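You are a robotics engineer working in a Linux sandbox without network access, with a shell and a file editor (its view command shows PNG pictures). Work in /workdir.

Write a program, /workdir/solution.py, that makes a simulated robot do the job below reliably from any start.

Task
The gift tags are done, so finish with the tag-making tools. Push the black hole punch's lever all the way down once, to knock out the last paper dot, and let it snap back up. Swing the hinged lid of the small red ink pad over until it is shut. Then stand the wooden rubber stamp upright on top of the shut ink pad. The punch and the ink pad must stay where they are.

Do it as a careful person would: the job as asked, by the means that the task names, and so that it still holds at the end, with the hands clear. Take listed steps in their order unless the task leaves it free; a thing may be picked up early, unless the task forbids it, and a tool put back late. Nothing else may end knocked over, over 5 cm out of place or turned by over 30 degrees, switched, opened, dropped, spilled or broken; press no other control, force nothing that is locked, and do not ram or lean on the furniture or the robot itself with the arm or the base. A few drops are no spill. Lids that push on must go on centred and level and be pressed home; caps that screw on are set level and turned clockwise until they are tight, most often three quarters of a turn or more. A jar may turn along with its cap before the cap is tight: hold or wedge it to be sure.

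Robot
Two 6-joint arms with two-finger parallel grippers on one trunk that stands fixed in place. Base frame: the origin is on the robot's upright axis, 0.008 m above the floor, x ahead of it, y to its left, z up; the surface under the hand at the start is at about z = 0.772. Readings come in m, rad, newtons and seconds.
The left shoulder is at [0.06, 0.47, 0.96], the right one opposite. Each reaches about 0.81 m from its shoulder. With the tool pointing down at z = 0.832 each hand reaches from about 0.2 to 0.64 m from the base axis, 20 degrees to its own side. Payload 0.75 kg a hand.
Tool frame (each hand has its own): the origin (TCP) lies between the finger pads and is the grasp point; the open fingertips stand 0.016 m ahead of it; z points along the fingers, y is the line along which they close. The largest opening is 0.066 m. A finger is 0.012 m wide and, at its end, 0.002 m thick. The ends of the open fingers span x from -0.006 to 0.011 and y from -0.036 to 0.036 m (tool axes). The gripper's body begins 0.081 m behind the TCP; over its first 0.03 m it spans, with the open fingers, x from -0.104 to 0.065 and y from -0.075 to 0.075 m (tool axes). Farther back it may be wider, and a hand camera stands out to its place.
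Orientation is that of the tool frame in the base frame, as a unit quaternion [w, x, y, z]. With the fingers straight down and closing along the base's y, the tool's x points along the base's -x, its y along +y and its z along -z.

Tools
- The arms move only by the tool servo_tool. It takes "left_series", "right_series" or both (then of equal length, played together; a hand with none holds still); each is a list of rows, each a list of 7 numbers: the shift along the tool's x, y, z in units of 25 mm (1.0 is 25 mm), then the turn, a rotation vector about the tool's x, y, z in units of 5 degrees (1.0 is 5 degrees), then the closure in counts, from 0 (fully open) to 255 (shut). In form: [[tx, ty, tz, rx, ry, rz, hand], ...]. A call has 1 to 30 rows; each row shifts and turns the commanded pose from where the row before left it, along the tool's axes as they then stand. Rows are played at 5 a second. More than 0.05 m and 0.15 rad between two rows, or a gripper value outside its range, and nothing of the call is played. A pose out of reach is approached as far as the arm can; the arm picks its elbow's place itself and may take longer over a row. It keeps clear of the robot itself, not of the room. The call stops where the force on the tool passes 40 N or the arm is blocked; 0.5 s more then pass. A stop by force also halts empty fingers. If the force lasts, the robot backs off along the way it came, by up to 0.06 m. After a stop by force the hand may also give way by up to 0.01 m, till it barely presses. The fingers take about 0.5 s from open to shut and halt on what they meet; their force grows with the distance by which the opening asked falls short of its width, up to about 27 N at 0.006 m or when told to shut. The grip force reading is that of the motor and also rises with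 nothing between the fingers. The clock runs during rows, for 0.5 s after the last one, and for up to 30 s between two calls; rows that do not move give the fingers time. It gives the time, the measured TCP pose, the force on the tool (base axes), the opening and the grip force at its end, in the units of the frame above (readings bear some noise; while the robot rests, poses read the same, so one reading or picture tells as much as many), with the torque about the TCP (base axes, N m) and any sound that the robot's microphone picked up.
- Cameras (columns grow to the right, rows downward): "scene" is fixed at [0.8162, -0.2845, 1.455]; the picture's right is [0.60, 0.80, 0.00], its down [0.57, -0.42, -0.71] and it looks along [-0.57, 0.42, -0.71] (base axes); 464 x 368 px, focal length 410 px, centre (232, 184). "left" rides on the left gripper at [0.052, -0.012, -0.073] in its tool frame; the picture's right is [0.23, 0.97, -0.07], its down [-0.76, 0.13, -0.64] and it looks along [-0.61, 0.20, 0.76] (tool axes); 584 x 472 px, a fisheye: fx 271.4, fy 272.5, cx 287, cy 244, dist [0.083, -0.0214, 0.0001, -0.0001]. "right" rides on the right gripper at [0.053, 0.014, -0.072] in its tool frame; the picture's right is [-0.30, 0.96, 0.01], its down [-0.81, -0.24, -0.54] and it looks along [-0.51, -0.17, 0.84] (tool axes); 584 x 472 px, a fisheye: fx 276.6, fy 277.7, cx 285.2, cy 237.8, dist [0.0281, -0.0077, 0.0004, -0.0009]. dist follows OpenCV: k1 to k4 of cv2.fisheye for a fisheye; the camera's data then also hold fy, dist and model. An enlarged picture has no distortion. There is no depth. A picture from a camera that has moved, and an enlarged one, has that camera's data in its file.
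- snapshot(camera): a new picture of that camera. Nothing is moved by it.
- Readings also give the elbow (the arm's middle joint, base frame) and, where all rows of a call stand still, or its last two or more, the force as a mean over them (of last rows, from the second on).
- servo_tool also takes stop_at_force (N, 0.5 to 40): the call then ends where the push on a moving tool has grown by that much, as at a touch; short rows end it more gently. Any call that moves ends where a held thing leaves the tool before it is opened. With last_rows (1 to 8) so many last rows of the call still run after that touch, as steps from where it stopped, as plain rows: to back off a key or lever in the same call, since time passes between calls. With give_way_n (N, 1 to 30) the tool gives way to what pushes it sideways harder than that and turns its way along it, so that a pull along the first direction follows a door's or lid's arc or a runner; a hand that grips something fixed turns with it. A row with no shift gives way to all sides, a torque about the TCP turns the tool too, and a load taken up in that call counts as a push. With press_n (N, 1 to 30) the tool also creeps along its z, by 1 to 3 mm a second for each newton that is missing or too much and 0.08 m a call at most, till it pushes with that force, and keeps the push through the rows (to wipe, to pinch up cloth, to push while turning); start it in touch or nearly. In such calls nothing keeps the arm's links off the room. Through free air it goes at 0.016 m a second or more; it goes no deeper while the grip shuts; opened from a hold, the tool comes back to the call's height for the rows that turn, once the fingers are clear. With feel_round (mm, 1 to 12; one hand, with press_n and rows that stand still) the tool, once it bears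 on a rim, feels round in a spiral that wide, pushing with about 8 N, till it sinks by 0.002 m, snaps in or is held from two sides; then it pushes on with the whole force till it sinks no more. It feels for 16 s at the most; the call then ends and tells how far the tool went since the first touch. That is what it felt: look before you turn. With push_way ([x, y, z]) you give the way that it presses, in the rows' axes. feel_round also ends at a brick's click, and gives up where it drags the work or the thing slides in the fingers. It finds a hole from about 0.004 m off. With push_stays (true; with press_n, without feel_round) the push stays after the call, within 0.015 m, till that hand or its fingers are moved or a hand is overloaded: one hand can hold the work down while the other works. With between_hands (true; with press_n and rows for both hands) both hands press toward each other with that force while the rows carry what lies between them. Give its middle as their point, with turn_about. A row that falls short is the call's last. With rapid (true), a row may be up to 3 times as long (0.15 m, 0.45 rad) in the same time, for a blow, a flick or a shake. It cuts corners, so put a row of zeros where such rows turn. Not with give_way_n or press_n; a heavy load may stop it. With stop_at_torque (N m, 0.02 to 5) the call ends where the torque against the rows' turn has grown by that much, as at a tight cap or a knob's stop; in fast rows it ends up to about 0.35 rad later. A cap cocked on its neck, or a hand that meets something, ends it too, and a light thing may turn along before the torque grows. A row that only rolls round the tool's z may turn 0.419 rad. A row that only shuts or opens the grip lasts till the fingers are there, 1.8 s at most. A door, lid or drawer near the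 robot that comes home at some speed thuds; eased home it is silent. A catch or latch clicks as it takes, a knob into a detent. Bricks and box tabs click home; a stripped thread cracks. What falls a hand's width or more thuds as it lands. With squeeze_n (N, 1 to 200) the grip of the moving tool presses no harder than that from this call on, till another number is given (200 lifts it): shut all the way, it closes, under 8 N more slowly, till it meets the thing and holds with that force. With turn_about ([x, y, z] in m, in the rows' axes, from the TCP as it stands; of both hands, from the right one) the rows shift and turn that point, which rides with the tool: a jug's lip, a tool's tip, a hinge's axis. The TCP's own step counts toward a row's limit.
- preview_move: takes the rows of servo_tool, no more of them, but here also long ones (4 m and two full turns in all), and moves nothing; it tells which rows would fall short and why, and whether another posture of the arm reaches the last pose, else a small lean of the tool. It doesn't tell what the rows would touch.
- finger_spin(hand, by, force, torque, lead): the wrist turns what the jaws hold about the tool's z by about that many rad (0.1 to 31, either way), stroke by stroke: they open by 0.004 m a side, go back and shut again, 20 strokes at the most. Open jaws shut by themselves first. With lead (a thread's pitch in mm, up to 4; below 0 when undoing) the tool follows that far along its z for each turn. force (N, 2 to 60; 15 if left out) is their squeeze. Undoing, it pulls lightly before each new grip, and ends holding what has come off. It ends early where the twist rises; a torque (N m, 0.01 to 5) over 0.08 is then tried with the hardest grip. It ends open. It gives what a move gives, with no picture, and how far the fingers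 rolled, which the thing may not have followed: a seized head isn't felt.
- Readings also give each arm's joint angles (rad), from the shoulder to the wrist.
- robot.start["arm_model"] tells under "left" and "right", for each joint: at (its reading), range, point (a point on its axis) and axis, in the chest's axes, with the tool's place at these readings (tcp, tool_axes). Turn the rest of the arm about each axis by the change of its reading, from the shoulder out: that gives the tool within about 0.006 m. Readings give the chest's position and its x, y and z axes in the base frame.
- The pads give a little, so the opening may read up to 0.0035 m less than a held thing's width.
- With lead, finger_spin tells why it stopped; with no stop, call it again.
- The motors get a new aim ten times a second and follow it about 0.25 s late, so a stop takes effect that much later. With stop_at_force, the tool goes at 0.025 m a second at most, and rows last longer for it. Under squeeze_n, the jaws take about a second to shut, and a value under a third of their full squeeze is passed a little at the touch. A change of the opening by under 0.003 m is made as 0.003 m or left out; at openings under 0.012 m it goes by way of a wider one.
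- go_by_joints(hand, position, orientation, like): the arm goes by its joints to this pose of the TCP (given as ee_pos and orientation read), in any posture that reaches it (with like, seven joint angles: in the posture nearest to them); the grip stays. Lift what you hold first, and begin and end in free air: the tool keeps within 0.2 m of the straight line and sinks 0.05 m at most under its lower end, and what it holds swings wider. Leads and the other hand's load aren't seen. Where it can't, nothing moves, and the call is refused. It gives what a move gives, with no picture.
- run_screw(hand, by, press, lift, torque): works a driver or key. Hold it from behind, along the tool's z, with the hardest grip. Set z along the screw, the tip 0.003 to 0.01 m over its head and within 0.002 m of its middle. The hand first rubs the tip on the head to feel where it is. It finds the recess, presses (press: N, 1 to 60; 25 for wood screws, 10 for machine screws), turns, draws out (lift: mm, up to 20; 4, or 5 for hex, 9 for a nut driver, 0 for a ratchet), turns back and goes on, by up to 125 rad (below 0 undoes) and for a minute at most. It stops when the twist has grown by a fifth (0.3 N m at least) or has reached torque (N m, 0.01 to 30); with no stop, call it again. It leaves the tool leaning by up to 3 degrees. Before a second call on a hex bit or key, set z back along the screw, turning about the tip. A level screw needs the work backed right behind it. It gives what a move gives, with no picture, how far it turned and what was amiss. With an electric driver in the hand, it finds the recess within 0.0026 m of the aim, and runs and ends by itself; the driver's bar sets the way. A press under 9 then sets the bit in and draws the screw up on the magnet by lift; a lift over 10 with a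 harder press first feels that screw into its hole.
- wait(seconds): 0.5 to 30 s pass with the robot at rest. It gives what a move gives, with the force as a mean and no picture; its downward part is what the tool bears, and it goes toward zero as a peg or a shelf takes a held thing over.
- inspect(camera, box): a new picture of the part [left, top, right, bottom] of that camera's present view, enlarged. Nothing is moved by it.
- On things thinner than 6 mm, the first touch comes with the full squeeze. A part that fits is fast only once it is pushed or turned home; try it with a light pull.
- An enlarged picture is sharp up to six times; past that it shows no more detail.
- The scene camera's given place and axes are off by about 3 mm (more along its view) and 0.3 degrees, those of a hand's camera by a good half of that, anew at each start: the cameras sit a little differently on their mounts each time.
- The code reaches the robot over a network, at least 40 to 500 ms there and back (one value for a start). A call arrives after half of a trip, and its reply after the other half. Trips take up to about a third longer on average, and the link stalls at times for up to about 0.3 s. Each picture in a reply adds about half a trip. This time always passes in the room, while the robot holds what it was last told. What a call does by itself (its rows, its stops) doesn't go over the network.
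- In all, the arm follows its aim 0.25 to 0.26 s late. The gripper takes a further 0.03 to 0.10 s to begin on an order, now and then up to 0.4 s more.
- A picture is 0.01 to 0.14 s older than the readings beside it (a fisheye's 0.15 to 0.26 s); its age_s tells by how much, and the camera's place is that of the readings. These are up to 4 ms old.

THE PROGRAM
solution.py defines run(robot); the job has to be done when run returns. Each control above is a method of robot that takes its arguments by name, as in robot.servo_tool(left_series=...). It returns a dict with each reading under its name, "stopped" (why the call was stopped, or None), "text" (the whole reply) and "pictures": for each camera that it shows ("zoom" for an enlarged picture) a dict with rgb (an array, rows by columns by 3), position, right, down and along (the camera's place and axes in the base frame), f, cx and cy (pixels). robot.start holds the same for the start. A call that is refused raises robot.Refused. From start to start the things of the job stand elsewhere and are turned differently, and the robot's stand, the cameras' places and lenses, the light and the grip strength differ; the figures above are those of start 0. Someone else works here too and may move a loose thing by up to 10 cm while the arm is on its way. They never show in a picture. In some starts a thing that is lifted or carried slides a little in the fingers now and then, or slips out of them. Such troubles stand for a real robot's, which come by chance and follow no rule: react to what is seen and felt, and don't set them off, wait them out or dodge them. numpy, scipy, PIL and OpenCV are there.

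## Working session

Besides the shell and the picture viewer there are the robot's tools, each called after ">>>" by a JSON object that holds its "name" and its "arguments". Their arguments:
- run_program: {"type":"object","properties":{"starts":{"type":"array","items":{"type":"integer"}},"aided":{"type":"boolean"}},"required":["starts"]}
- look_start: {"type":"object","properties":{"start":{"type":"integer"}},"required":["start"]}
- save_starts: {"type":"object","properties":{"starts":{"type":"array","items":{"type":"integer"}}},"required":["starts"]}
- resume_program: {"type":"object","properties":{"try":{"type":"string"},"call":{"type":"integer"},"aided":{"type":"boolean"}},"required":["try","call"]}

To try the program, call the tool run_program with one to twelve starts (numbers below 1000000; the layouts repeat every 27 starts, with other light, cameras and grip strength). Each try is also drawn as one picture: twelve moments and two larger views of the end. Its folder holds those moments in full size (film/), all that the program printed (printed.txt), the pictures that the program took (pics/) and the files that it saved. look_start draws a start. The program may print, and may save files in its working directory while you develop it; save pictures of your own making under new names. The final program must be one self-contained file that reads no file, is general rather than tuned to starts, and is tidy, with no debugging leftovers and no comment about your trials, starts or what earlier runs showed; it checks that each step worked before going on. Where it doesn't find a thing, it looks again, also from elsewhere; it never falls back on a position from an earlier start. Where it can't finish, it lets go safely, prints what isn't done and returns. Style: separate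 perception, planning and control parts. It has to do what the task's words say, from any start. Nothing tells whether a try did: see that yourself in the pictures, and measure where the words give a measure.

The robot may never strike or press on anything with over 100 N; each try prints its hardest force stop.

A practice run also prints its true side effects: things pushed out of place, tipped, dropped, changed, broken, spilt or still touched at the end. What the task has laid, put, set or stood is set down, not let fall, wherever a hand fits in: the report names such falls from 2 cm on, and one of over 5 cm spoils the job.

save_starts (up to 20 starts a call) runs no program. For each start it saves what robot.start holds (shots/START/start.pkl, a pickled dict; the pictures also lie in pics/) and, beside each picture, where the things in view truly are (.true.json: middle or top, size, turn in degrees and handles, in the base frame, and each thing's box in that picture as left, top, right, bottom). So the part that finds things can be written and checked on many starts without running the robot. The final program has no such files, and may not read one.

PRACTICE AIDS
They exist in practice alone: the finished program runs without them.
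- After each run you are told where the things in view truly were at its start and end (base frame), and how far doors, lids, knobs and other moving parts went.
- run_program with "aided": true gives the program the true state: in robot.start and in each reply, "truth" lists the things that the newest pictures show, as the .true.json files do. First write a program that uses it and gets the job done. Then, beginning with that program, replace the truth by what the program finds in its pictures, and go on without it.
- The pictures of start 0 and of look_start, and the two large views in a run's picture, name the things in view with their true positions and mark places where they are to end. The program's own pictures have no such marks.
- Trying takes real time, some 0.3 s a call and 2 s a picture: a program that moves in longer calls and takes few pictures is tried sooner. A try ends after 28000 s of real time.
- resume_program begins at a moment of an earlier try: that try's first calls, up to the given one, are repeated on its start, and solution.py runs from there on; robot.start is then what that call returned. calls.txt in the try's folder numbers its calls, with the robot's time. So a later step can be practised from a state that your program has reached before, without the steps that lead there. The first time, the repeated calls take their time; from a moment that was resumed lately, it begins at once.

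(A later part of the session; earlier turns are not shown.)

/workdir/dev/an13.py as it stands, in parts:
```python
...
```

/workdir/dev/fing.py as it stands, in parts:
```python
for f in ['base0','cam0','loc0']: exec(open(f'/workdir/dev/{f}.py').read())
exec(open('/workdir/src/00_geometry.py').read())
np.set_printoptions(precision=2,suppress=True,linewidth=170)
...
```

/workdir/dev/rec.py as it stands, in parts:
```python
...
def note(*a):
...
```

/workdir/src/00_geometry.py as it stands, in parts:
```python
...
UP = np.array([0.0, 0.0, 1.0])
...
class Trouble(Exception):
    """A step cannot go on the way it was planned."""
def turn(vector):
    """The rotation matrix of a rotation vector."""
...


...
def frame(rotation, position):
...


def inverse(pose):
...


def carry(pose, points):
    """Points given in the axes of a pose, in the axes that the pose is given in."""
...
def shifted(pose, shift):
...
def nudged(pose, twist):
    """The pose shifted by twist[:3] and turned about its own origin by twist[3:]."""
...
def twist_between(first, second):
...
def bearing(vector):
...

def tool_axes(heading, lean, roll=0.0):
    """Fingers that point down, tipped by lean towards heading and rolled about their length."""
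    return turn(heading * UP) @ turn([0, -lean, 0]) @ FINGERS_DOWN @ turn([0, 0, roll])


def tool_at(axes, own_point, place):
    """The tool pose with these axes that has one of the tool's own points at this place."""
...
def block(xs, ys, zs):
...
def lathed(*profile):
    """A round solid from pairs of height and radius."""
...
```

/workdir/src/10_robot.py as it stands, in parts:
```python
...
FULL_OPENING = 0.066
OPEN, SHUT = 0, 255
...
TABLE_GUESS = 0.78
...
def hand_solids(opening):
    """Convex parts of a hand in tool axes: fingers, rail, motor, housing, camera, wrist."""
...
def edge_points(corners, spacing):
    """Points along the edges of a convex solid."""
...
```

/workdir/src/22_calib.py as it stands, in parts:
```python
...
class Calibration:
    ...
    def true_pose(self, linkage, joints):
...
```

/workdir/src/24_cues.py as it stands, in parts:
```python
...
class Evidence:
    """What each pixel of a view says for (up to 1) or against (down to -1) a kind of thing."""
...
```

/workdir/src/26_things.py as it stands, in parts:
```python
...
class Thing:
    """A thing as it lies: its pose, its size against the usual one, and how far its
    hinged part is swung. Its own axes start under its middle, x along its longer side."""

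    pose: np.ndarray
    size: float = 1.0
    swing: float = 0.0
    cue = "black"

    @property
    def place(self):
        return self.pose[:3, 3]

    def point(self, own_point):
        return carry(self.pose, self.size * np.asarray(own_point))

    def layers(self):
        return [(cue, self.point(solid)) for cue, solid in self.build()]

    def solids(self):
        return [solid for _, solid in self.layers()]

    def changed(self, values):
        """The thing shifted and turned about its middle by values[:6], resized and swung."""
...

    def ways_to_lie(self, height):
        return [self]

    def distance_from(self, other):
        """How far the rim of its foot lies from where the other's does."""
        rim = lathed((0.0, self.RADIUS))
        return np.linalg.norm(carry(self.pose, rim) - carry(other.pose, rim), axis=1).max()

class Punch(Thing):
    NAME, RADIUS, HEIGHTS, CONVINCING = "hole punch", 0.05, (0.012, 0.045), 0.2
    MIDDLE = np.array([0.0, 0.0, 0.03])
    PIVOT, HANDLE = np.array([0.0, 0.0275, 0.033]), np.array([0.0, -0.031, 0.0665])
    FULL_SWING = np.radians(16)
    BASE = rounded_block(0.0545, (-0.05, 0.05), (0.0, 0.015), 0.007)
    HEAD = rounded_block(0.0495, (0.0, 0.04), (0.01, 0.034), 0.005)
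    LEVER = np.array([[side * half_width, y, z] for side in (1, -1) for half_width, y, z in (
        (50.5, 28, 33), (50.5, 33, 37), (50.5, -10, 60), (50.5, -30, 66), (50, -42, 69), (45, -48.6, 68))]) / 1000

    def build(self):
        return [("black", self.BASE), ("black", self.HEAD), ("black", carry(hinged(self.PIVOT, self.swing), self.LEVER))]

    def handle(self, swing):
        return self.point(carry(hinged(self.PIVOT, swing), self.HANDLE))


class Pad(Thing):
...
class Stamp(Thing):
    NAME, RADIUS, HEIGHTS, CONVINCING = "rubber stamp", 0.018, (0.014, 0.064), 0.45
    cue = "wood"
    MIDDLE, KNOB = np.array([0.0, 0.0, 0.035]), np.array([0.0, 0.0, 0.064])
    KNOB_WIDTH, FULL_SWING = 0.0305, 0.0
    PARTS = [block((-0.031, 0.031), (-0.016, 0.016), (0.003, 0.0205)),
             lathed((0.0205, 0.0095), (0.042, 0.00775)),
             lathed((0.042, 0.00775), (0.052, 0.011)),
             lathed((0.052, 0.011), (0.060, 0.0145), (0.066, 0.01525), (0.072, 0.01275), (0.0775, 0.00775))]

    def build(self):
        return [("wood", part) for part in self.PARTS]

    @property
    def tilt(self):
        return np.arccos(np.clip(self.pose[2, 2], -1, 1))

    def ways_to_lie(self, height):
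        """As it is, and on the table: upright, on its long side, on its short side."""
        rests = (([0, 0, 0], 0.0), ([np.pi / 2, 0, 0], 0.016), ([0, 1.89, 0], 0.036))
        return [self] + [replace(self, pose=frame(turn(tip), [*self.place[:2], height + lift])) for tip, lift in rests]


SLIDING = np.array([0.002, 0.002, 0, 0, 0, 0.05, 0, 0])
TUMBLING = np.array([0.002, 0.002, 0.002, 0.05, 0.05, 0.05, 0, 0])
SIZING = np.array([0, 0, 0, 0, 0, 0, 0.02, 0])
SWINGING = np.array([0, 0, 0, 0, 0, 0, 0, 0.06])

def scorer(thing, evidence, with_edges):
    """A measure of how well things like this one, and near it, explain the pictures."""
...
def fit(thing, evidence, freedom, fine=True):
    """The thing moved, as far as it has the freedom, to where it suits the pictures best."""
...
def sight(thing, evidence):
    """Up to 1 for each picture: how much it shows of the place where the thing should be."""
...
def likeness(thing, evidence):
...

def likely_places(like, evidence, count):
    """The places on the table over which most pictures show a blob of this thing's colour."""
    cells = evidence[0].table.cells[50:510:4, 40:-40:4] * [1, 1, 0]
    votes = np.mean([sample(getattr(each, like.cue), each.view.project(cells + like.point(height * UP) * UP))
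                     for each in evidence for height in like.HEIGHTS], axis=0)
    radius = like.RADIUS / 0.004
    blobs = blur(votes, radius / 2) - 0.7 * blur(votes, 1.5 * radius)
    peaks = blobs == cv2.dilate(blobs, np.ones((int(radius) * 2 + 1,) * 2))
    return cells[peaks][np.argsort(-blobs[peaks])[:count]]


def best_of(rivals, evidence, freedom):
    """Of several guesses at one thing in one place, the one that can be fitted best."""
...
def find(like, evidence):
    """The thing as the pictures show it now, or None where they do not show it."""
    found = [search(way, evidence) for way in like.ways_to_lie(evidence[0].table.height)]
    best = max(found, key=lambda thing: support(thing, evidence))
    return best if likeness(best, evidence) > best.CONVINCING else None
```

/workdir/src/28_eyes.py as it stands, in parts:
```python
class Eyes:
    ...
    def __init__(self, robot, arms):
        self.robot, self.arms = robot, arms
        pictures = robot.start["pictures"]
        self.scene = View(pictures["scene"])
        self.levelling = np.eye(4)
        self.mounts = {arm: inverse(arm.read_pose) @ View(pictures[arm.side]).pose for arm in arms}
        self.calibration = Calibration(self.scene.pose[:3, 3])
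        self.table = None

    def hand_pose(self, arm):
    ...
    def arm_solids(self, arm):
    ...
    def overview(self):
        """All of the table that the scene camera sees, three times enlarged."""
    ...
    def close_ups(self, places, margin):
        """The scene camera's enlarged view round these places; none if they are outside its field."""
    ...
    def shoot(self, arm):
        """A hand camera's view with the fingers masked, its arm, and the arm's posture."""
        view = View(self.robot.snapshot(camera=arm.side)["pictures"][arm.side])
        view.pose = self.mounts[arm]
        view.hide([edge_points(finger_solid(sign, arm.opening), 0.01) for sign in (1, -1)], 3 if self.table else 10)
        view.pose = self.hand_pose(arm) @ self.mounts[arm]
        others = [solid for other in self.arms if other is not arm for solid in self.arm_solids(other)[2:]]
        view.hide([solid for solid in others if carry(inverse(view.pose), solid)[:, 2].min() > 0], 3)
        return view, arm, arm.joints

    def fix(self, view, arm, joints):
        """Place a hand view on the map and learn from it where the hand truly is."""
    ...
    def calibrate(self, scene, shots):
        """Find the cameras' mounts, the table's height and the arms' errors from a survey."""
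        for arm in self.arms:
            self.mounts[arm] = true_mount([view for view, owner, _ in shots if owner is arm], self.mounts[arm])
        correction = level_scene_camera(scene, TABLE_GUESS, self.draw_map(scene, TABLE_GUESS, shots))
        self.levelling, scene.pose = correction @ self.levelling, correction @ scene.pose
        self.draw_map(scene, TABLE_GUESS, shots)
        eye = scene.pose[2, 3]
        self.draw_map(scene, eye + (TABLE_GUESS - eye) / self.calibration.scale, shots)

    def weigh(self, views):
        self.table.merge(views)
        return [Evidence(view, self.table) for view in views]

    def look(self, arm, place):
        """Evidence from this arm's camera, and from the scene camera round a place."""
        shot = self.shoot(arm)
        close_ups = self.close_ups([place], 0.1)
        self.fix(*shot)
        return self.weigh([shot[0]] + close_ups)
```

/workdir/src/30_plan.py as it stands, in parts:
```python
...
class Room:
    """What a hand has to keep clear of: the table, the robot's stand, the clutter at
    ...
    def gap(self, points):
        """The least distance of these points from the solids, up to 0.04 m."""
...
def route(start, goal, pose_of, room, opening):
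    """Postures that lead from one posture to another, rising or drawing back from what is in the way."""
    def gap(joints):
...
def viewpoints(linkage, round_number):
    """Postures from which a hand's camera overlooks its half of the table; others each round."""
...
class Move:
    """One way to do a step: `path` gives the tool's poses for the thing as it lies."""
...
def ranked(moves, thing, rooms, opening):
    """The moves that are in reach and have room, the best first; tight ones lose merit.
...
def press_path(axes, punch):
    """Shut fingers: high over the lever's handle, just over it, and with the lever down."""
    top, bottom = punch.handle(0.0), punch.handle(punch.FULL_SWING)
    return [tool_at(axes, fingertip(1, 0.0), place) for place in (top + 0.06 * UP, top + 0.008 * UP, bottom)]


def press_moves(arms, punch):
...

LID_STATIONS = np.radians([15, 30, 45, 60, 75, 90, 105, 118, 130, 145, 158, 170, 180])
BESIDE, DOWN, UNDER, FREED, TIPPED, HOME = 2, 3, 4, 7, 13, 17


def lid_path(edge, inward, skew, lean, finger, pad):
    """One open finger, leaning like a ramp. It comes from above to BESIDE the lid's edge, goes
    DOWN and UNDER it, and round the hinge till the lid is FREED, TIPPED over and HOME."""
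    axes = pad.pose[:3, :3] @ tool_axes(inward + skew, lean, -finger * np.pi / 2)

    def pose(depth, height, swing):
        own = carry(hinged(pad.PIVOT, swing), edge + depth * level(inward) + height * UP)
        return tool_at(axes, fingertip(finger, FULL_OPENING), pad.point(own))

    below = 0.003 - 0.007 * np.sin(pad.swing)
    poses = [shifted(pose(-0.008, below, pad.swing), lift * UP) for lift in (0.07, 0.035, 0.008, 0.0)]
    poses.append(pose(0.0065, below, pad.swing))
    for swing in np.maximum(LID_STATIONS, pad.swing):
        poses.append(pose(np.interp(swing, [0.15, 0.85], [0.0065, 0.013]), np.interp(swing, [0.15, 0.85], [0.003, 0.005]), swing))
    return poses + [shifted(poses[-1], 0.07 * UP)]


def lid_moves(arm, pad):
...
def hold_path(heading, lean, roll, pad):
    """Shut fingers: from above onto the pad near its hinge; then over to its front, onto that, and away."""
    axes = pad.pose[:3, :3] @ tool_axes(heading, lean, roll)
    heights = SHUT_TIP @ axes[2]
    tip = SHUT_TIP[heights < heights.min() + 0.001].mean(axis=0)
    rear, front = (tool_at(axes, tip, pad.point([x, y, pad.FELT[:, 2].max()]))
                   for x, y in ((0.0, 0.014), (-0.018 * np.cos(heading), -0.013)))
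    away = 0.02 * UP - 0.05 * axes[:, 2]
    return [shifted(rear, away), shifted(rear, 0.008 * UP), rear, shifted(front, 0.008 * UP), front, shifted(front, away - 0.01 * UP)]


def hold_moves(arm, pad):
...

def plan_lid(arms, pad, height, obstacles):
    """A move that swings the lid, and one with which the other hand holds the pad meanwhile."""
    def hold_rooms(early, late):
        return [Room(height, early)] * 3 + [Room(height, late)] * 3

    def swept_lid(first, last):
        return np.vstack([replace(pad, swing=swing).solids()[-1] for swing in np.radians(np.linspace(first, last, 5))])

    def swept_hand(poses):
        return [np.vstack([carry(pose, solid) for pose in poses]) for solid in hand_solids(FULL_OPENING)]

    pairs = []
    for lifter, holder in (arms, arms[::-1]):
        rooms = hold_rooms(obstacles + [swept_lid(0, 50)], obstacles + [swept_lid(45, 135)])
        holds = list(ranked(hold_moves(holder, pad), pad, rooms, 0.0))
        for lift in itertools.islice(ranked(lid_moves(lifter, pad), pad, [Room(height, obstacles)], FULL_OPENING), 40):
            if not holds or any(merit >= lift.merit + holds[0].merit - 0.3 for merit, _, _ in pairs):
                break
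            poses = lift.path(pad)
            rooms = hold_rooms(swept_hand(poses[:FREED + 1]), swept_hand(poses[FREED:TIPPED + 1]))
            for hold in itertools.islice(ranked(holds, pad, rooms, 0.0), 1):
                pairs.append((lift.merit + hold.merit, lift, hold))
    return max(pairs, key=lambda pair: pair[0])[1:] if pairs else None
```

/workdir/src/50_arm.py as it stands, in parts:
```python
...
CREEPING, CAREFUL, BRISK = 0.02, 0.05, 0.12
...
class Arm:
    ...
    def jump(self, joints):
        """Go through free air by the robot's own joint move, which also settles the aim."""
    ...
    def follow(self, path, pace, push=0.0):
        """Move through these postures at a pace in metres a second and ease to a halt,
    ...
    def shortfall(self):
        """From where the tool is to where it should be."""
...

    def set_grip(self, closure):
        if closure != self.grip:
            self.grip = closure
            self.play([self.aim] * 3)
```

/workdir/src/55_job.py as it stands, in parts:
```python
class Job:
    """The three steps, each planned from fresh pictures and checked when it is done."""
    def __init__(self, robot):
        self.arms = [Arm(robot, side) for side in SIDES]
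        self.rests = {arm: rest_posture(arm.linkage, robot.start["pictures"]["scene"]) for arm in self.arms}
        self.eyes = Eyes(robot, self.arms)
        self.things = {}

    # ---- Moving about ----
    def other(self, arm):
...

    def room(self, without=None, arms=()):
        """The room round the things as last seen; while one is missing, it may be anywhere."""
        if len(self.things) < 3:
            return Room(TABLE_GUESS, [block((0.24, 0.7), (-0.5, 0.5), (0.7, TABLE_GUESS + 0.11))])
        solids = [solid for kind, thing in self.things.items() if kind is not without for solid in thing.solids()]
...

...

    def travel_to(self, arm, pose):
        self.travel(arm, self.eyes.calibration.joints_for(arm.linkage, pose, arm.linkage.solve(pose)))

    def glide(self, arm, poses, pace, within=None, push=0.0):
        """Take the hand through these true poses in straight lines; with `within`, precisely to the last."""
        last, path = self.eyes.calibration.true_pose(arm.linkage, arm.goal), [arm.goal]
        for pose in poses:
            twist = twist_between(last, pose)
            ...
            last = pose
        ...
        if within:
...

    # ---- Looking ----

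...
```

View /workdir/v/a.png

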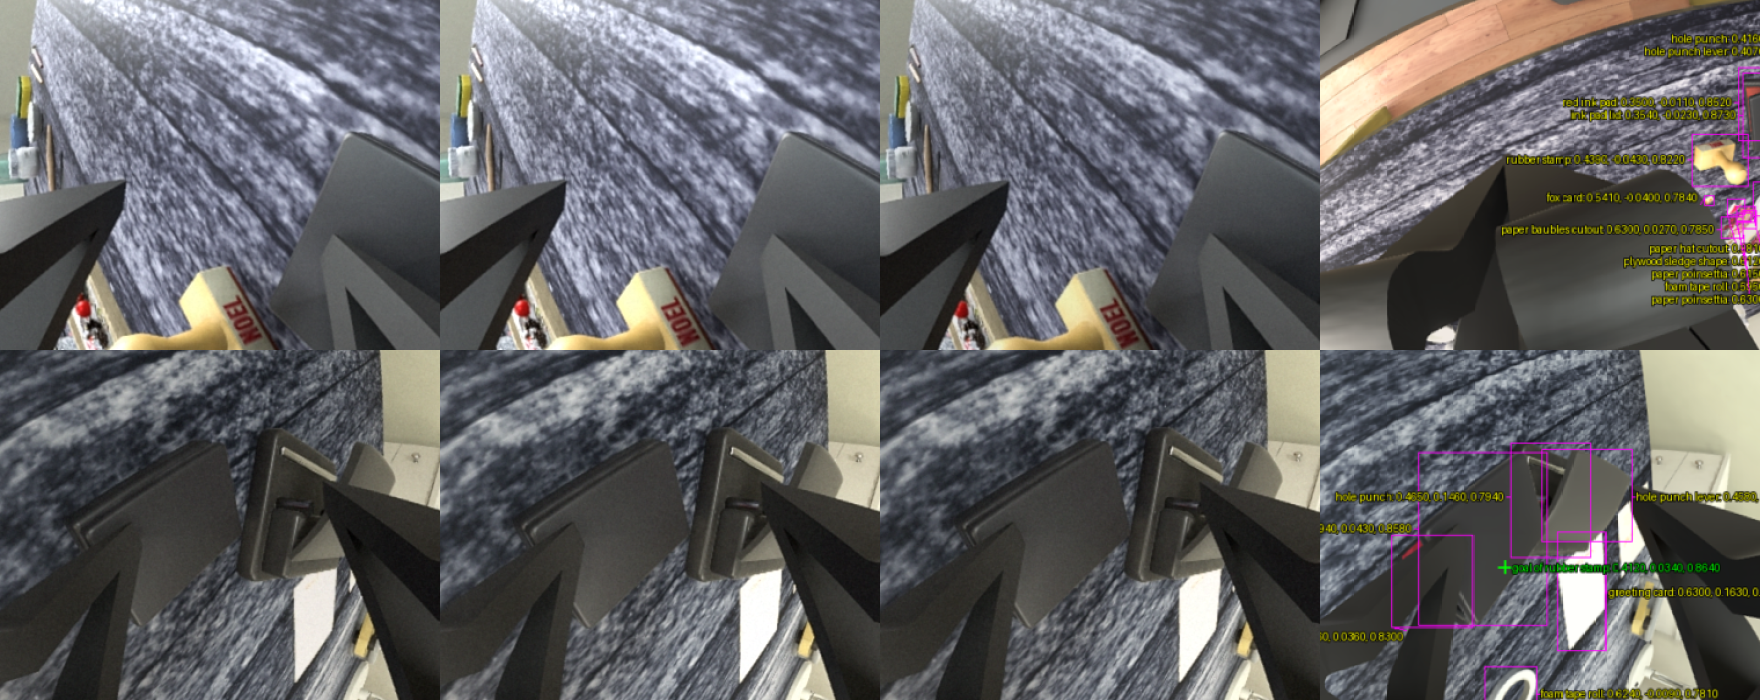

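```bash
cd /workdir && python - <<'E'
s=open('src/30_plan.py').read()
s=s.replace('''LID_STATIONS = np.radians([15, 30, 45, 60, 75, 90, 105, 118, 130, 145, 158, 170, 180])
BESIDE, DOWN, UNDER, FREED, TIPPED, HOME = 2, 3, 4, 7, 13, 17
''','''LID_STATIONS = np.radians([15, 30, 45, 62, 80, 95, 109, 121, 136, 151, 166, 177])
BESIDE, DOWN, UNDER, FREED, TIPPED, HOME = 2, 3, 4, 7, 11, 16
''').replace("[0.003, 0.005]","[0.003, 0.0065]")
s=s.replace('''    rear, front = (tool_at(axes, tip, pad.point([x, y, pad.FELT[:, 2].max()]))
                   for x, y in ((0.0, 0.014), (-0.018 * np.cos(heading), -0.013)))
''','''    rear, front = (tool_at(axes, tip, pad.point([x, y, pad.FELT[:, 2].max()]))
                   for x, y in ((0.0, 0.015), (-0.02 * np.cos(heading), -0.013)))
    if not pad.caught:
        rear = front
''')
a=s.index('def plan_lid')
s=s[:a]+'''def plan_lid(arms, pad, height, obstacles):
    """The move that swings the lid, the move with which the other hand holds the pad, and the
    place in the first one's path at which that hand lets go. A tipped lid needs no holding."""
    def swept_lid(first, last):
        swings = np.maximum(np.linspace(first, last, 5), pad.swing)
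        return np.vstack([replace(pad, swing=swing).solids()[-1] for swing in swings])

    def swept_hand(poses):
        return [np.vstack([carry(pose, solid) for pose in poses]) for solid in hand_solids(FULL_OPENING)]

    def hold_rooms(early, late):
        return [Room(height, early)] * 3 + [Room(height, late)] * 3

    best, top = None, -np.inf
    for lifter, holder in (arms, arms[::-1]):
        lifts = list(itertools.islice(ranked(lid_moves(lifter, pad), pad, [Room(height, obstacles)], FULL_OPENING), 30))
        if lifts and pad.swing > LID_STATIONS[TIPPED - UNDER - 1]:
            return lifts[0], None, UNDER
        for release, bonus in ((TIPPED + 1, 1.5), (TIPPED, 0.0)) if lifts else ():
            lids = swept_lid(0.0, 0.9), swept_lid(0.8, LID_STATIONS[release - UNDER - 1] + 0.07)
            holds = list(ranked(hold_moves(holder, pad), pad, hold_rooms(*[obstacles + [lid] for lid in lids]), 0.0))
            for lift in lifts:
                if not holds or lift.merit + holds[0].merit + bonus < top + 0.3:
                    break
                poses = lift.path(pad)
                rooms = hold_rooms(swept_hand(poses[:FREED + 1]), swept_hand(poses[FREED:release + 1]))
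                hold = next(ranked(holds, pad, rooms, 0.0), None)
                if hold and lift.merit + hold.merit + bonus > top:
                    best, top = (lift, hold, release), lift.merit + hold.merit + bonus
    return best


def pick_path(grip, stamp):
    """Open fingers: drawn back from the knob, and round it. The grip is given in the stamp's axes."""
    pose = stamp.pose @ grip
    return [shifted(pose, 0.02 * UP - 0.045 * pose[:3, 2]), pose]


def pick_moves(arms, stamp):
    grasp_point = np.array([0.002, 0.0, 0.005 if stamp.tilt > 0.5 else 0.0])
    ways = itertools.product(np.radians(np.arange(0, 360, 15)), np.radians([5, 20, 35, 48, 60, 72, 84]), (0.0, np.pi))
    for heading, lean, roll in ways:
        grip = tool_at(tool_axes(heading, lean, roll), grasp_point, stamp.size * stamp.KNOB)
        if abs((stamp.pose @ grip)[2, 1]) < 0.15:
            yield from (Move(arm, partial(pick_path, grip), -lean - 0.1 * roll) for arm in arms)


def carry_path(hand, goal, stamp):
    """The hand with the stamp in it: lifted a little, across, down at the goal, and away."""
    down = goal @ inverse(stamp.pose) @ hand
    height = max(down[2, 3] + 0.014, hand[2, 3] + 0.02)
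    lifted, over = (shifted(pose, (height - pose[2, 3]) * UP) for pose in (hand, down))
    across = [nudged(lifted, share * twist_between(lifted, over)) for share in np.linspace(0, 1, 8)]
    return across + [down, shifted(down, 0.02 * UP - 0.045 * down[:3, 2])]


def plan_carry(arms, stamp, goals, room):
    """The move that picks the stamp up, and the best of the (pose, merit) goals to which it can be taken."""
    body = np.vstack([edge_points(stamp.PARTS[0], 0.008), stamp.KNOB])
    best, top = None, -np.inf
    for pick in ranked(pick_moves(arms, stamp), stamp, [room], FULL_OPENING):
        if pick.merit < top + 0.1:
            break
        hand = pick.path(stamp)[-1]
        moves = [Move(pick.arm, partial(carry_path, hand, goal), pick.merit + merit)
                 for goal, merit in goals if pick.merit + merit > top]
        for move in ranked(moves, stamp, [room], FULL_OPENING):
            carried = [pose @ inverse(hand) @ stamp.pose for pose in move.path(stamp)]
            if move.merit > top and min(room.gap(carry(pose, body)) for pose in carried[1:-2]) > 0.003:
                best, top = (pick, carried[-2]), move.merit
                break
    return best


def goals_on(pad):
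    """Ways for the stamp to stand on the shut pad; lengthwise is best."""
    return [(frame(pad.pose[:3, :3] @ turn(yaw * UP), pad.point(pad.TOP)), -3 * np.sin(yaw) ** 2)
            for yaw in np.radians(np.arange(0, 360, 15))]


def plan_stamp(arms, stamp, pad, height, obstacles):
    """A pick and a goal: the pad, or else a free spot from which the pad can be reached with a new grip."""
    room = Room(height, obstacles)
    direct = plan_carry(arms, stamp, goals_on(pad), room)
    if direct:
        return direct
    spots = [spot for spot in block(np.linspace(0.34, 0.48, 5), np.linspace(-0.24, 0.24, 13), [height])
             if room.gap(spot + lathed((0.01, 0.04), (0.01, 0.0))) > 0.03]
    upright, lying = stamp.ways_to_lie(height)[1:3]
    for spot in sorted(spots, key=lambda spot: np.linalg.norm(spot - stamp.place) + 1.5 * abs(spot[1]))[:2]:
        for way, yaw in itertools.product((upright, lying), np.arange(8) * np.pi / 4):
            halfway = way.changed([*(spot - way.point(way.MIDDLE))[:2], 0, 0, 0, yaw, 0, 0])
            first = plan_carry(arms, stamp, [(halfway.pose, 0.0)], room)
            if first and plan_carry(arms, halfway, goals_on(pad), room):
                return first
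    return None


'''
open('src/30_plan.py','w').write(s)
s=open('src/26_things.py').read()
s=s.replace('''    def build(self):
        return [("black", self.CASE)''','''    @property
    def caught(self):
        """Whether the lid lies flat, where a catch holds it."""
        return self.swing < 0.25

    def build(self):
        return [("black", self.CASE)''').replace("np.array([0.0, -0.031, 0.0665])","np.array([0.0, -0.035, 0.0685])")
s+='''def with_size(thing, evidence):
    """The thing at the size that the pictures show."""
    trials = [fit(replace(thing, size=size), evidence, SLIDING) for size in np.linspace(0.94, 1.06, 7)]
    return max(trials, key=scorer(thing, evidence, True))


def with_swing(thing, evidence):
    """The thing, close to where it was, with its hinged part as the pictures show it."""
    swings = np.linspace(0, thing.FULL_SWING, int(thing.FULL_SWING / 0.4) + 2)
    return best_of([thing] + [replace(thing, swing=swing) for swing in swings], evidence, SLIDING + SWINGING)


def in_hand(stamp, hand, evidence):
    """The held stamp, which may have slid in the fingers or swung between them."""
    swung = [replace(stamp, pose=hand @ frame(turn([0, angle, 0]), 0.0) @ inverse(hand) @ stamp.pose)
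             for angle in (0.0, 0.4, -0.4, 0.9, -0.9)]
    return best_of(swung, evidence, TUMBLING)


'''
s=s.replace("SIZING = np.array([0, 0, 0, 0, 0, 0, 0.02, 0])\n","")
open('src/26_things.py','w').write(s)
s=open('src/55_job.py').read()
a=s.index('    # ---- Looking')
s=s[:a]+'''    def feel_down(self, arm, step, count):
        """Lower the hand in small steps till it no longer follows. Tells whether it met something."""
        for _ in range(count):
            before = arm.read_pose[2, 3]
            self.glide(arm, [shifted(self.goal_pose(arm), -step * UP)], CREEPING)
            if before - arm.read_pose[2, 3] < 0.4 * step and arm.shortfall()[2] < -0.001:
                return True
        return False

    def back_off(self, arm):
        """Take a hand that is down among the things back along its fingers."""
        arm.ease()
        pose = self.goal_pose(arm)
        if self.eyes.table and pose[2, 3] < self.eyes.table.height + 0.1:
            self.glide(arm, [shifted(pose, -0.015 * pose[:3, 2]), shifted(pose, 0.03 * UP - 0.04 * pose[:3, 2])], CAREFUL)

    def withdraw(self):
        for arm in sorted(self.arms, key=lambda arm: -arm.read_pose[2, 3]):
            self.travel(arm, self.rests[arm])
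            arm.set_grip(OPEN)

    def let_go(self):
        """Set down what is held, and take both hands off the things."""
        for arm in self.arms:
            if arm.holds_knob():
                self.feel_down(arm, 0.004, 25)
                arm.set_grip(OPEN)
        for arm in sorted(self.arms, key=lambda arm: arm.push):
            self.back_off(arm)
        self.withdraw()

    # ---- Looking ----

    def tour(self):
        """The scene camera's overview, and each hand camera's shots from a few new viewpoints."""
        self.withdraw()
        shots, round_number = [], next(self.tours)
        for arm in self.arms:
            for joints in viewpoints(arm.linkage, round_number):
                self.travel(arm, joints)
                shots.append(self.eyes.shoot(arm))
            self.travel(arm, self.rests[arm])
        return self.eyes.overview(), shots

    def survey(self):
        """Look the whole table over and find all three things."""
        scene, shots = self.tour()
        evidence = self.eyes.take_in(scene, shots)
        for kind in (Punch, Pad, Stamp):
            like = self.things.get(kind) or kind(frame(np.eye(3), [0.45, 0.0, self.eyes.table.height]))
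            thing = find(like, evidence)
            if thing is None or gone(thing, evidence[:1]):
                thing = find(like, evidence[:1])
            if thing is None:
                raise Trouble(f"the {kind.NAME} is nowhere to be seen")
            self.things[kind] = with_swing(thing, evidence) if kind is Pad else with_size(thing, evidence)

    def look_again(self, arm, kind):
        """Measure one thing from close by, and see whether the others are where they were."""
        close = self.eyes.look(arm, self.things[kind].place)
        wide = close[:1] + self.eyes.look_round([thing.place for thing in self.things.values()])
        for each, thing in self.things.items():
            if each is kind or gone(thing, wide):
                thing = (find(thing, close) if each is kind else None) or find(thing, wide)
                if thing is None:
                    raise Trouble(f"the {each.NAME} is no longer where it was")
                self.things[each] = thing

    def approach(self, kind, plan):
        """Make a plan and take its first move's arm to where that begins; plan anew for as
        long as things turn out to have been moved meanwhile."""
        for _ in range(5):
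            before, planned = dict(self.things), plan(self.things[kind], self.eyes.table.height, self.solids(kind))
            if not planned:
                raise Trouble(f"the hands cannot get at the {kind.NAME}")
            arm = planned[0].arm
            self.travel(self.other(arm), self.rests[self.other(arm)])
            self.travel_to(arm, planned[0].path(self.things[kind])[0])
            self.look_again(arm, kind)
            if all(self.things[each].distance_from(thing) < 0.012 for each, thing in before.items()):
                return planned
        raise Trouble("the things do not stay put")

    # ---- The steps ----

    def press_punch(self):
        if not self.pressed:
            move, = self.approach(Punch, partial(plan_press, self.arms))
            self.press_lever(move.arm, *move.path(self.things[Punch]))
            evidence = self.eyes.look(move.arm, self.things[Punch].place)
        else:
            evidence = self.eyes.take_in(*self.tour())
        if with_swing(self.things[Punch], evidence).swing > 0.6 * Punch.FULL_SWING:
            raise Trouble("the lever has not come back up")

    def press_lever(self, arm, over, near, bottom):
        """Push harder and harder till the lever yields no more, then let it spring back."""
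        arm.set_grip(SHUT)
        self.glide(arm, [near], CAREFUL, within=0.002)
        self.glide(arm, [bottom], CREEPING, push=8.0)
        heights = [np.inf, np.inf, arm.read_pose[2, 3]]
        try:
            while heights[-3] - heights[-1] > 0.0012 or arm.shortfall()[2] < -0.005:
                if arm.push > 45 or (np.linalg.norm(arm.force) > 34 and heights[-2] - heights[-1] < 0.0007):
                    break
                arm.follow([arm.goal], CREEPING, push=arm.push + 3.0)
                heights.append(arm.read_pose[2, 3])
                self.pressed = arm.shortfall()[2] > -0.005
        except Stopped:
            pass
        self.glide(arm, [near, over], BRISK)
        arm.set_grip(OPEN)
        if not self.pressed:
            raise Trouble("the lever did not go all the way down")

    def shut_lid(self):
        if not self.things[Pad].shut:
            lift, hold, release = self.approach(Pad, partial(plan_lid, self.arms))
            self.swing_lid(lift, hold, release)
            pad = replace(self.things[Pad], swing=Pad.FULL_SWING)
            evidence = self.eyes.look(lift.arm, pad.place)
            pad = with_swing(pad, evidence)
            if gone(pad, evidence):
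                raise Trouble("the ink pad has shifted")
            self.things[Pad] = pad
            if not pad.shut:
                raise Trouble("the lid is still open")
        self.things[Pad] = replace(self.things[Pad], swing=Pad.FULL_SWING)

    def swing_lid(self, lift, hold, release):
        """The lid's hinge is stiffer than the light pad can stand up to, so the other hand holds
        the pad: hard and near the hinge at first, then at its front, out of the lid's way."""
        pad, arm = self.things[Pad], lift.arm
        if hold:
            over, near_rear, rear, near_front, front, away = hold.path(pad)
            self.hold_pad(hold.arm, over, near_rear, rear, 28.0 if pad.caught else 10.0)
        self.glide(arm, lift.path(pad)[:BESIDE + 1], CAREFUL, within=0.0012)
        self.things[Pad] = pad = fit(pad, self.eyes.look(arm, pad.place), SLIDING / 2)
        poses = lift.path(pad)
        self.glide(arm, [poses[DOWN]], CREEPING, within=0.001)
        if hold:
            resting = hold.arm.read_pose[2, 3]
            self.glide(arm, poses[UNDER:FREED + 1], CREEPING)
            if hold.arm.read_pose[2, 3] > resting + 0.005 or arm.shortfall()[2] > 0.015:
                self.glide(arm, poses[FREED:BESIDE:-1], CREEPING)
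                raise Trouble("the lid does not come out of its catch")
            hold.arm.ease()
            self.glide(hold.arm, [near_rear, near_front, front], CREEPING)
            hold.arm.follow([hold.arm.goal], CREEPING, push=10.0)
            self.glide(arm, poses[FREED:release + 1], CREEPING)
            hold.arm.ease()
            self.glide(hold.arm, [near_front, away], CAREFUL)
            self.things[Pad] = replace(pad, swing=LID_STATIONS[release - UNDER - 1])
            self.travel(hold.arm, self.rests[hold.arm])
            hold.arm.set_grip(OPEN)
        self.glide(arm, poses[release:HOME + 1], CREEPING)
        self.feel_down(arm, 0.0015, 4)
        self.glide(arm, poses[-1:], CAREFUL)

    def hold_pad(self, arm, over, near, on, push):
        arm.set_grip(SHUT)
        self.travel_to(arm, over)
        self.eyes.fix(*self.eyes.shoot(arm))
        self.glide(arm, [near], CAREFUL, within=0.0015)
        self.glide(arm, [on], CREEPING)
        arm.follow([arm.goal], CREEPING, push=min(push, 19.0))
        while arm.push < push and np.linalg.norm(arm.force) < 30:
            arm.follow([arm.goal], CREEPING, push=arm.push + 3.0)

    def stamp_stands(self):
        stamp, pad = self.things[Stamp], self.things[Pad]
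        x, y, z = carry(inverse(pad.pose), stamp.place) - pad.TOP
        return stamp.tilt < 0.15 and abs(x) < 0.014 and abs(y) < 0.011 and abs(z) < 0.007

    def stand_stamp(self):
        for _ in range(4):
            if self.stamp_stands():
                self.withdraw()
                if gone(self.things[Stamp], self.eyes.look_round([self.things[Stamp].place])):
                    break
                return
            pick, goal = self.approach(Stamp, lambda *scene: plan_stamp(self.arms, self.things[Pad], *scene))
            self.move_stamp(pick, goal)
        raise Trouble("the stamp does not stand on the ink pad")

    def move_stamp(self, pick, goal):
        stamp, arm = self.things[Stamp], pick.arm
        self.glide(arm, pick.path(stamp), CAREFUL, within=0.0015)
        arm.set_grip(SHUT)
        if not arm.holds_knob():
            arm.set_grip(OPEN)
            raise Trouble("the fingers have missed the stamp's knob")
        hand = self.eyes.hand_pose(arm)
        held = inverse(hand) @ stamp.pose
        self.glide(arm, carry_path(hand, goal, stamp)[:-2], CAREFUL)
        evidence = self.eyes.look(arm, goal[:3, 3])
        hand = self.eyes.hand_pose(arm)
        stamp = in_hand(replace(stamp, pose=hand @ held), hand, evidence)
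        if not arm.holds_knob() or gone(stamp, evidence):
            raise Trouble("the stamp has slipped out of the fingers")
        goal = frame(upright(stamp.pose[:3, :3], goal[2, :3]), goal[:3, 3])
        down = carry_path(hand, goal, stamp)[-2]
        self.glide(arm, [shifted(down, 0.008 * UP)], CREEPING, within=0.002)
        self.glide(arm, [shifted(down, 0.001 * UP)], CREEPING)
        if not self.feel_down(arm, 0.0025, 8):
            raise Trouble("the stamp has met nothing to stand on")
        self.glide(arm, [self.eyes.hand_pose(arm)], CREEPING)
        arm.set_grip(OPEN)
        self.glide(arm, carry_path(hand, goal, stamp)[-1:], CAREFUL)
        evidence = self.eyes.look(arm, goal[:3, 3])
        self.things[Stamp] = best_of([replace(stamp, pose=goal)], evidence, SLIDING)
        if gone(self.things[Stamp], evidence):
            raise Trouble("the stamp has not stayed where it was put")


def persevere(job, step):
    """Try a step a few times, with the hands clear and a new look round in between.
    Gives the last trouble, or None once the step has worked."""
    trouble = None
    for _ in range(4):
        try:
            if trouble and step != job.survey:
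                job.survey()
            step()
            return None
        except (Trouble, job.refusal) as error:
            trouble = error
            print(f"Trouble: {error}.")
        try:
            job.let_go()
        except (Trouble, job.refusal) as error:
            print(f"Trouble in letting go: {error}.")
    return trouble


def run(robot):
    job = Job(robot)
    steps = [("finding the things", job.survey), ("pressing the hole punch", job.press_punch),
             ("shutting the ink pad", job.shut_lid), ("standing the stamp on the ink pad", job.stand_stamp)]
    for number, (_, step) in enumerate(steps):
        if persevere(job, step):
            print("Not done: " + "; ".join(name for name, _ in steps[number:]) + ".")
            return
    print("Done: the punch was pressed once, and the stamp stands on the shut ink pad.")
'''
s=s.replace("        self.things = {}\n","        self.refusal = robot.Refused\n        self.things, self.tours, self.pressed = {}, itertools.count(), False\n")
a=s.index('    def room('); b=s.index('    def travel_to')
s=s[:a]+'''    def goal_pose(self, arm):
        return self.eyes.calibration.true_pose(arm.linkage, arm.goal)

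    def solids(self, without=None):
        return [solid for kind, thing in self.things.items() if kind is not without for solid in thing.solids()]

    def travel(self, arm, joints):
        """Take the arm to a posture, round the things and the other arm. While a thing is not found, it may be anywhere."""
        if np.abs(joints - arm.goal).max() < 0.01:
            return
        if not arm.aim_known:
            arm.jump(arm.joints)
        unknown = [block((0.24, 0.7), (-0.5, 0.5), (0.7, TABLE_GUESS + 0.11))] if len(self.things) < 3 else []
        room = Room(self.eyes.table.height if self.eyes.table else TABLE_GUESS,
                    unknown + self.solids() + self.eyes.arm_solids(self.other(arm)))
        arm.follow(route(arm.goal, joints, partial(self.eyes.calibration.true_pose, arm.linkage), room, arm.opening), BRISK)

'''+s[b:]
s=s.replace("last, path = self.eyes.calibration.true_pose(arm.linkage, arm.goal), [arm.goal]","last, path = self.goal_pose(arm), [arm.goal]")
open('src/55_job.py','w').write(s)

s=open('src/30_plan.py').read()
s=s.replace("def plan_stamp(arms, stamp, pad,","def plan_stamp(arms, pad, stamp,")
s=s.replace('''LID_STATIONS = np''','''def plan_press(arms, punch, height, obstacles):
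    return list(itertools.islice(ranked(press_moves(arms, punch), punch, [Room(height, obstacles)], 0.0), 1))


LID_STATIONS = np''')
s=s.replace("punch.handle(punch.FULL_SWING)\n","punch.handle(punch.FULL_SWING)\n    bottom[:2] += 0.3 * (top - bottom)[:2]\n")
open('src/30_plan.py','w').write(s)
s=open('src/26_things.py').read()
s=s.replace('''    @property
    def caught''','''    @property
    def shut(self):
        return self.swing > self.FULL_SWING - 0.12

    @property
    def caught''').replace('''def likely_places''','''def gone(thing, evidence):
    """Whether the pictures show the thing's place without the thing."""
    return sight(thing, evidence) > 0.6 and likeness(thing, evidence) < 0.6 * thing.CONVINCING


def likely_places''')
s=s.replace('''    return best if likeness(best''','''    best = min(best.twins(), key=like.distance_from)
    return best if likeness(best''').replace('''    def ways_to_lie(self, height):
        return [self]
''','''    def ways_to_lie(self, height):
        return [self]

    def twins(self):
        """The poses in which the thing looks just the same."""
        return [self, replace(self, pose=self.pose @ frame(turn(np.pi * UP), 0.0))][:1 + self.two_faced]
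''').replace('    cue = "black"\n','    cue, two_faced = "black", False\n').replace('    cue = "wood"\n','    cue, two_faced = "wood", True\n').replace('''    @property
    def caught''','''    two_faced = shut

    @property
    def caught''')
open('src/26_things.py','w').write(s)
s=open('src/00_geometry.py').read()
s=s.replace('''def tool_axes(''','''def upright(rotation, own_axis):
    """The rotation tipped just so far that one of its own axes points up."""
    axis = rotation @ own_axis
    across = np.cross(axis, UP)
    return turn(across / (np.linalg.norm(across) + 1e-12) * np.arctan2(np.linalg.norm(across), axis[2])) @ rotation


def tool_axes(''')
open('src/00_geometry.py','w').write(s)
s=open('src/50_arm.py').read()
s=s.replace('''    def set_grip(''','''    def ease(self):
        """Stop pushing down."""
        if self.push:
            self.follow([self.goal], CAREFUL)

    def holds_knob(self):
        return self.grip == SHUT and 0.012 < self.opening < Stamp.KNOB_WIDTH + 0.005

    def set_grip(''')
open('src/50_arm.py','w').write(s)
s=open('src/28_eyes.py').read()
s=s.replace("        self.table = None\n","        self.table, self.calibrated = None, False\n").replace("3 if self.table else 10","3 if self.calibrated else 10")
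s=s.replace('''/ self.calibration.scale, shots)
''','''/ self.calibration.scale, shots)
        self.calibrated = True

    def take_in(self, scene, shots):
        """Evidence from a tour of the table, the scene camera's first."""
        if self.calibrated:
            for shot in shots:
                self.fix(*shot)
        else:
            self.calibrate(scene, shots)
        return self.weigh([scene] + [view for view, _, _ in shots])
''')
s=s.rstrip()+'''

    def look_round(self, places):
        """Evidence from the scene camera alone, over these places and well round them."""
        return [Evidence(view, self.table) for view in self.close_ups(places, 0.14)]


'''
open('src/28_eyes.py','w').write(s)
E
cat > dev/dbg.py <<'E'

def _wrap(cls, name, fn):
    old = getattr(cls, name)
    def new(self, *a, **k):
        r = old(self, *a, **k); fn(self, r, *a, **k); return r
    setattr(cls, name, new)
_wrap(Job, 'glide', lambda j, r, arm, poses, *a, **k: note('glide', arm.side, poses[-1], j.eyes.hand_pose(arm), arm.push))
_wrap(Job, 'approach', lambda j, r, kind, plan: note('plan', kind.NAME, [(m.arm.side, round(m.merit, 2), m.path.args) if isinstance(m, Move) else m for m in r], {k.NAME: (t.pose, t.size, t.swing) for k, t in j.things.items()}))
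_wrap(Arm, 'follow', lambda a, r, *x, **k: note('follow', a.side, a.shortfall(), a.push))
_wrap(Eyes, 'fix', lambda e, r, v, arm, q: note('fix', arm.side, len(r[0]) if r else 0))
for _n in ('survey', 'press_lever', 'swing_lid', 'shut_lid', 'move_stamp'):
    _wrap(Job, _n, lambda j, r, *a, _n=_n: note('done', _n, {k.NAME: (t.pose, t.size, t.swing) for k, t in j.things.items()}))
E
bash dev/mk.sh dev/dbg.py; sed -i 's/l,h=p$/l,h,rel=p; o+=f"rel {rel} "/' dev/an13.py; cat >> dev/an13.py <<'E'
    pad=replace(pad,swing=np.pi); t0=time.time(); p=plan_stamp(arms,pad,T[Stamp],z,T[Punch].solids()+pad.solids())
    if not p or p[0].merit<-1 or time.time()-t0>2: print('     stamp',p and (p[0].arm.side,round(p[0].merit,2),np.degrees(bearing((inverse(pad.pose)@p[1])[:3,0])).round(),(p[1][2,3]-z).round(3)),f'{time.time()-t0:.1f}s')
E
python dev/an13.py
```

```text
0 rel 12 left -0.0 [ 0. 83.] skew 0 lean 52 gap 26 | hold -1.9 [55. 52. 45.] gap 14 hands 17 3.0s
1 rel 12 left -1.2 [22. 83.] skew -15 lean 52 gap 9 | hold -1.7 [77. 52.  0.] gap 15 hands 17 2.4s
2 rel 12 left -0.6 [37. 72.] skew 0 lean 52 gap 17 | hold -1.9 [61. 52. 45.] gap 14 hands 26 3.2s
3 rel 12 left -1.6 [-37.  63.] skew 0 lean 52 gap 13 | hold -1.5 [99. 52.  0.] gap 15 hands 14 2.1s
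4 rel 12 left -0.9 [-37.  72.] skew 30 lean 52 gap 17 | hold -2.3 [126.  52.   0.] gap 15 hands 16 4.0s
5 rel 12 right -0.6 [37. 72.] skew -15 lean 52 gap 26 | hold -2.3 [56. 42. 90.] gap 14 hands 14 3.7s
6 rel 12 left -0.1 [22. 83.] skew 0 lean 52 gap 23 | hold -2.8 [ 88.  42. -90.] gap 14 hands 2 2.9s
7 rel 12 left -0.0 [ 0. 83.] skew 0 lean 52 gap 19 | hold -2.0 [66. 52.  0.] gap 15 hands 16 2.9s
8 rel 11 right -0.4 [-22.  83.] skew -30 lean 52 gap 28 | hold -3.5 [134.  32. 135.] gap 5 hands 0 3.0s
9 rel 12 left -0.8 [-37.  72.] skew -15 lean 52 gap 17 | hold -1.7 [77. 52. 90.] gap 17 hands 10 3.1s
10 rel 12 left -1.3 [ 0. 83.] skew 30 lean 44 gap 12 | hold -2.0 [43. 52. 90.] gap 17 hands 12 3.0s
11 rel 12 left -0.0 [ 0. 83.] skew 0 lean 52 gap 28 | hold -1.6 [82. 52.  0.] gap 15 hands 14 3.5s
12 rel 12 right -0.2 [-22.  83.] skew 0 lean 52 gap 28 | hold -1.7 [129.  42. -45.] gap 32 hands 21 4.2s
13 rel 12 left -2.4 [-37.  72.] skew 30 lean 52 gap 7 | hold -2.4 [126.  52.   0.] gap 15 hands 16 3.4s
14 rel 12 right -1.9 [22. 83.] skew -30 lean 52 gap 7 | hold -1.7 [116.  52.  90.] gap 12 hands 10 1.4s
15 rel 12 left -0.7 [22. 83.] skew 15 lean 52 gap 13 | hold -1.5 [107.  52.   0.] gap 15 hands 12 1.6s
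16 rel 11 left -0.2 [22. 83.] skew -15 lean 52 gap 19 | hold -3.0 [ 2. 52. 45.] gap 14 hands 40 2.2s
17 rel 12 left -0.3 [ 0. 83.] skew 15 lean 52 gap 21 | hold -1.5 [88. 52.  0.] gap 15 hands 15 1.8s
18 rel 12 right -1.7 [22. 83.] skew -30 lean 44 gap 10 | hold -2.9 [142.  52.  90.] gap 6 hands 7 4.0s
19 rel 12 right -3.9 [37. 63.] skew -45 lean 36 gap 9 | hold -4.2 [ 32.  52. -45.] gap 4 hands 12 2.3s
20 rel 11 right -0.8 [-37.  72.] skew -15 lean 52 gap 18 | hold -2.6 [154.  32. -45.] gap 7 hands 1 3.2s
21 rel 12 left -0.6 [37. 72.] skew -15 lean 52 gap 24 | hold -3.0 [  36.   52. -135.] gap 9 hands 24 2.7s
22 rel 12 right -1.4 [ 0. 83.] skew -45 lean 52 gap 10 | hold -3.0 [101.  42. -45.] gap 4 hands 11 4.2s
23 rel 12 right -0.2 [-22.  83.] skew -15 lean 52 gap 28 | hold -3.6 [108.  32. -45.] gap 5 hands 7 2.8s
24 rel 12 right -0.6 [37. 72.] skew 0 lean 52 gap 25 | hold -1.5 [85. 52.  0.] gap 15 hands 10 2.6s
25 rel 12 right -0.1 [ 0. 83.] skew 0 lean 52 gap 17 | hold -2.1 [138.  52. -45.] gap 14 hands 21 1.6s
26 rel 12 left -2.9 [-37.  63.] skew -15 lean 44 gap 9 | hold -1.8 [84. 52.  0.] gap 11 hands 9 1.9s
```

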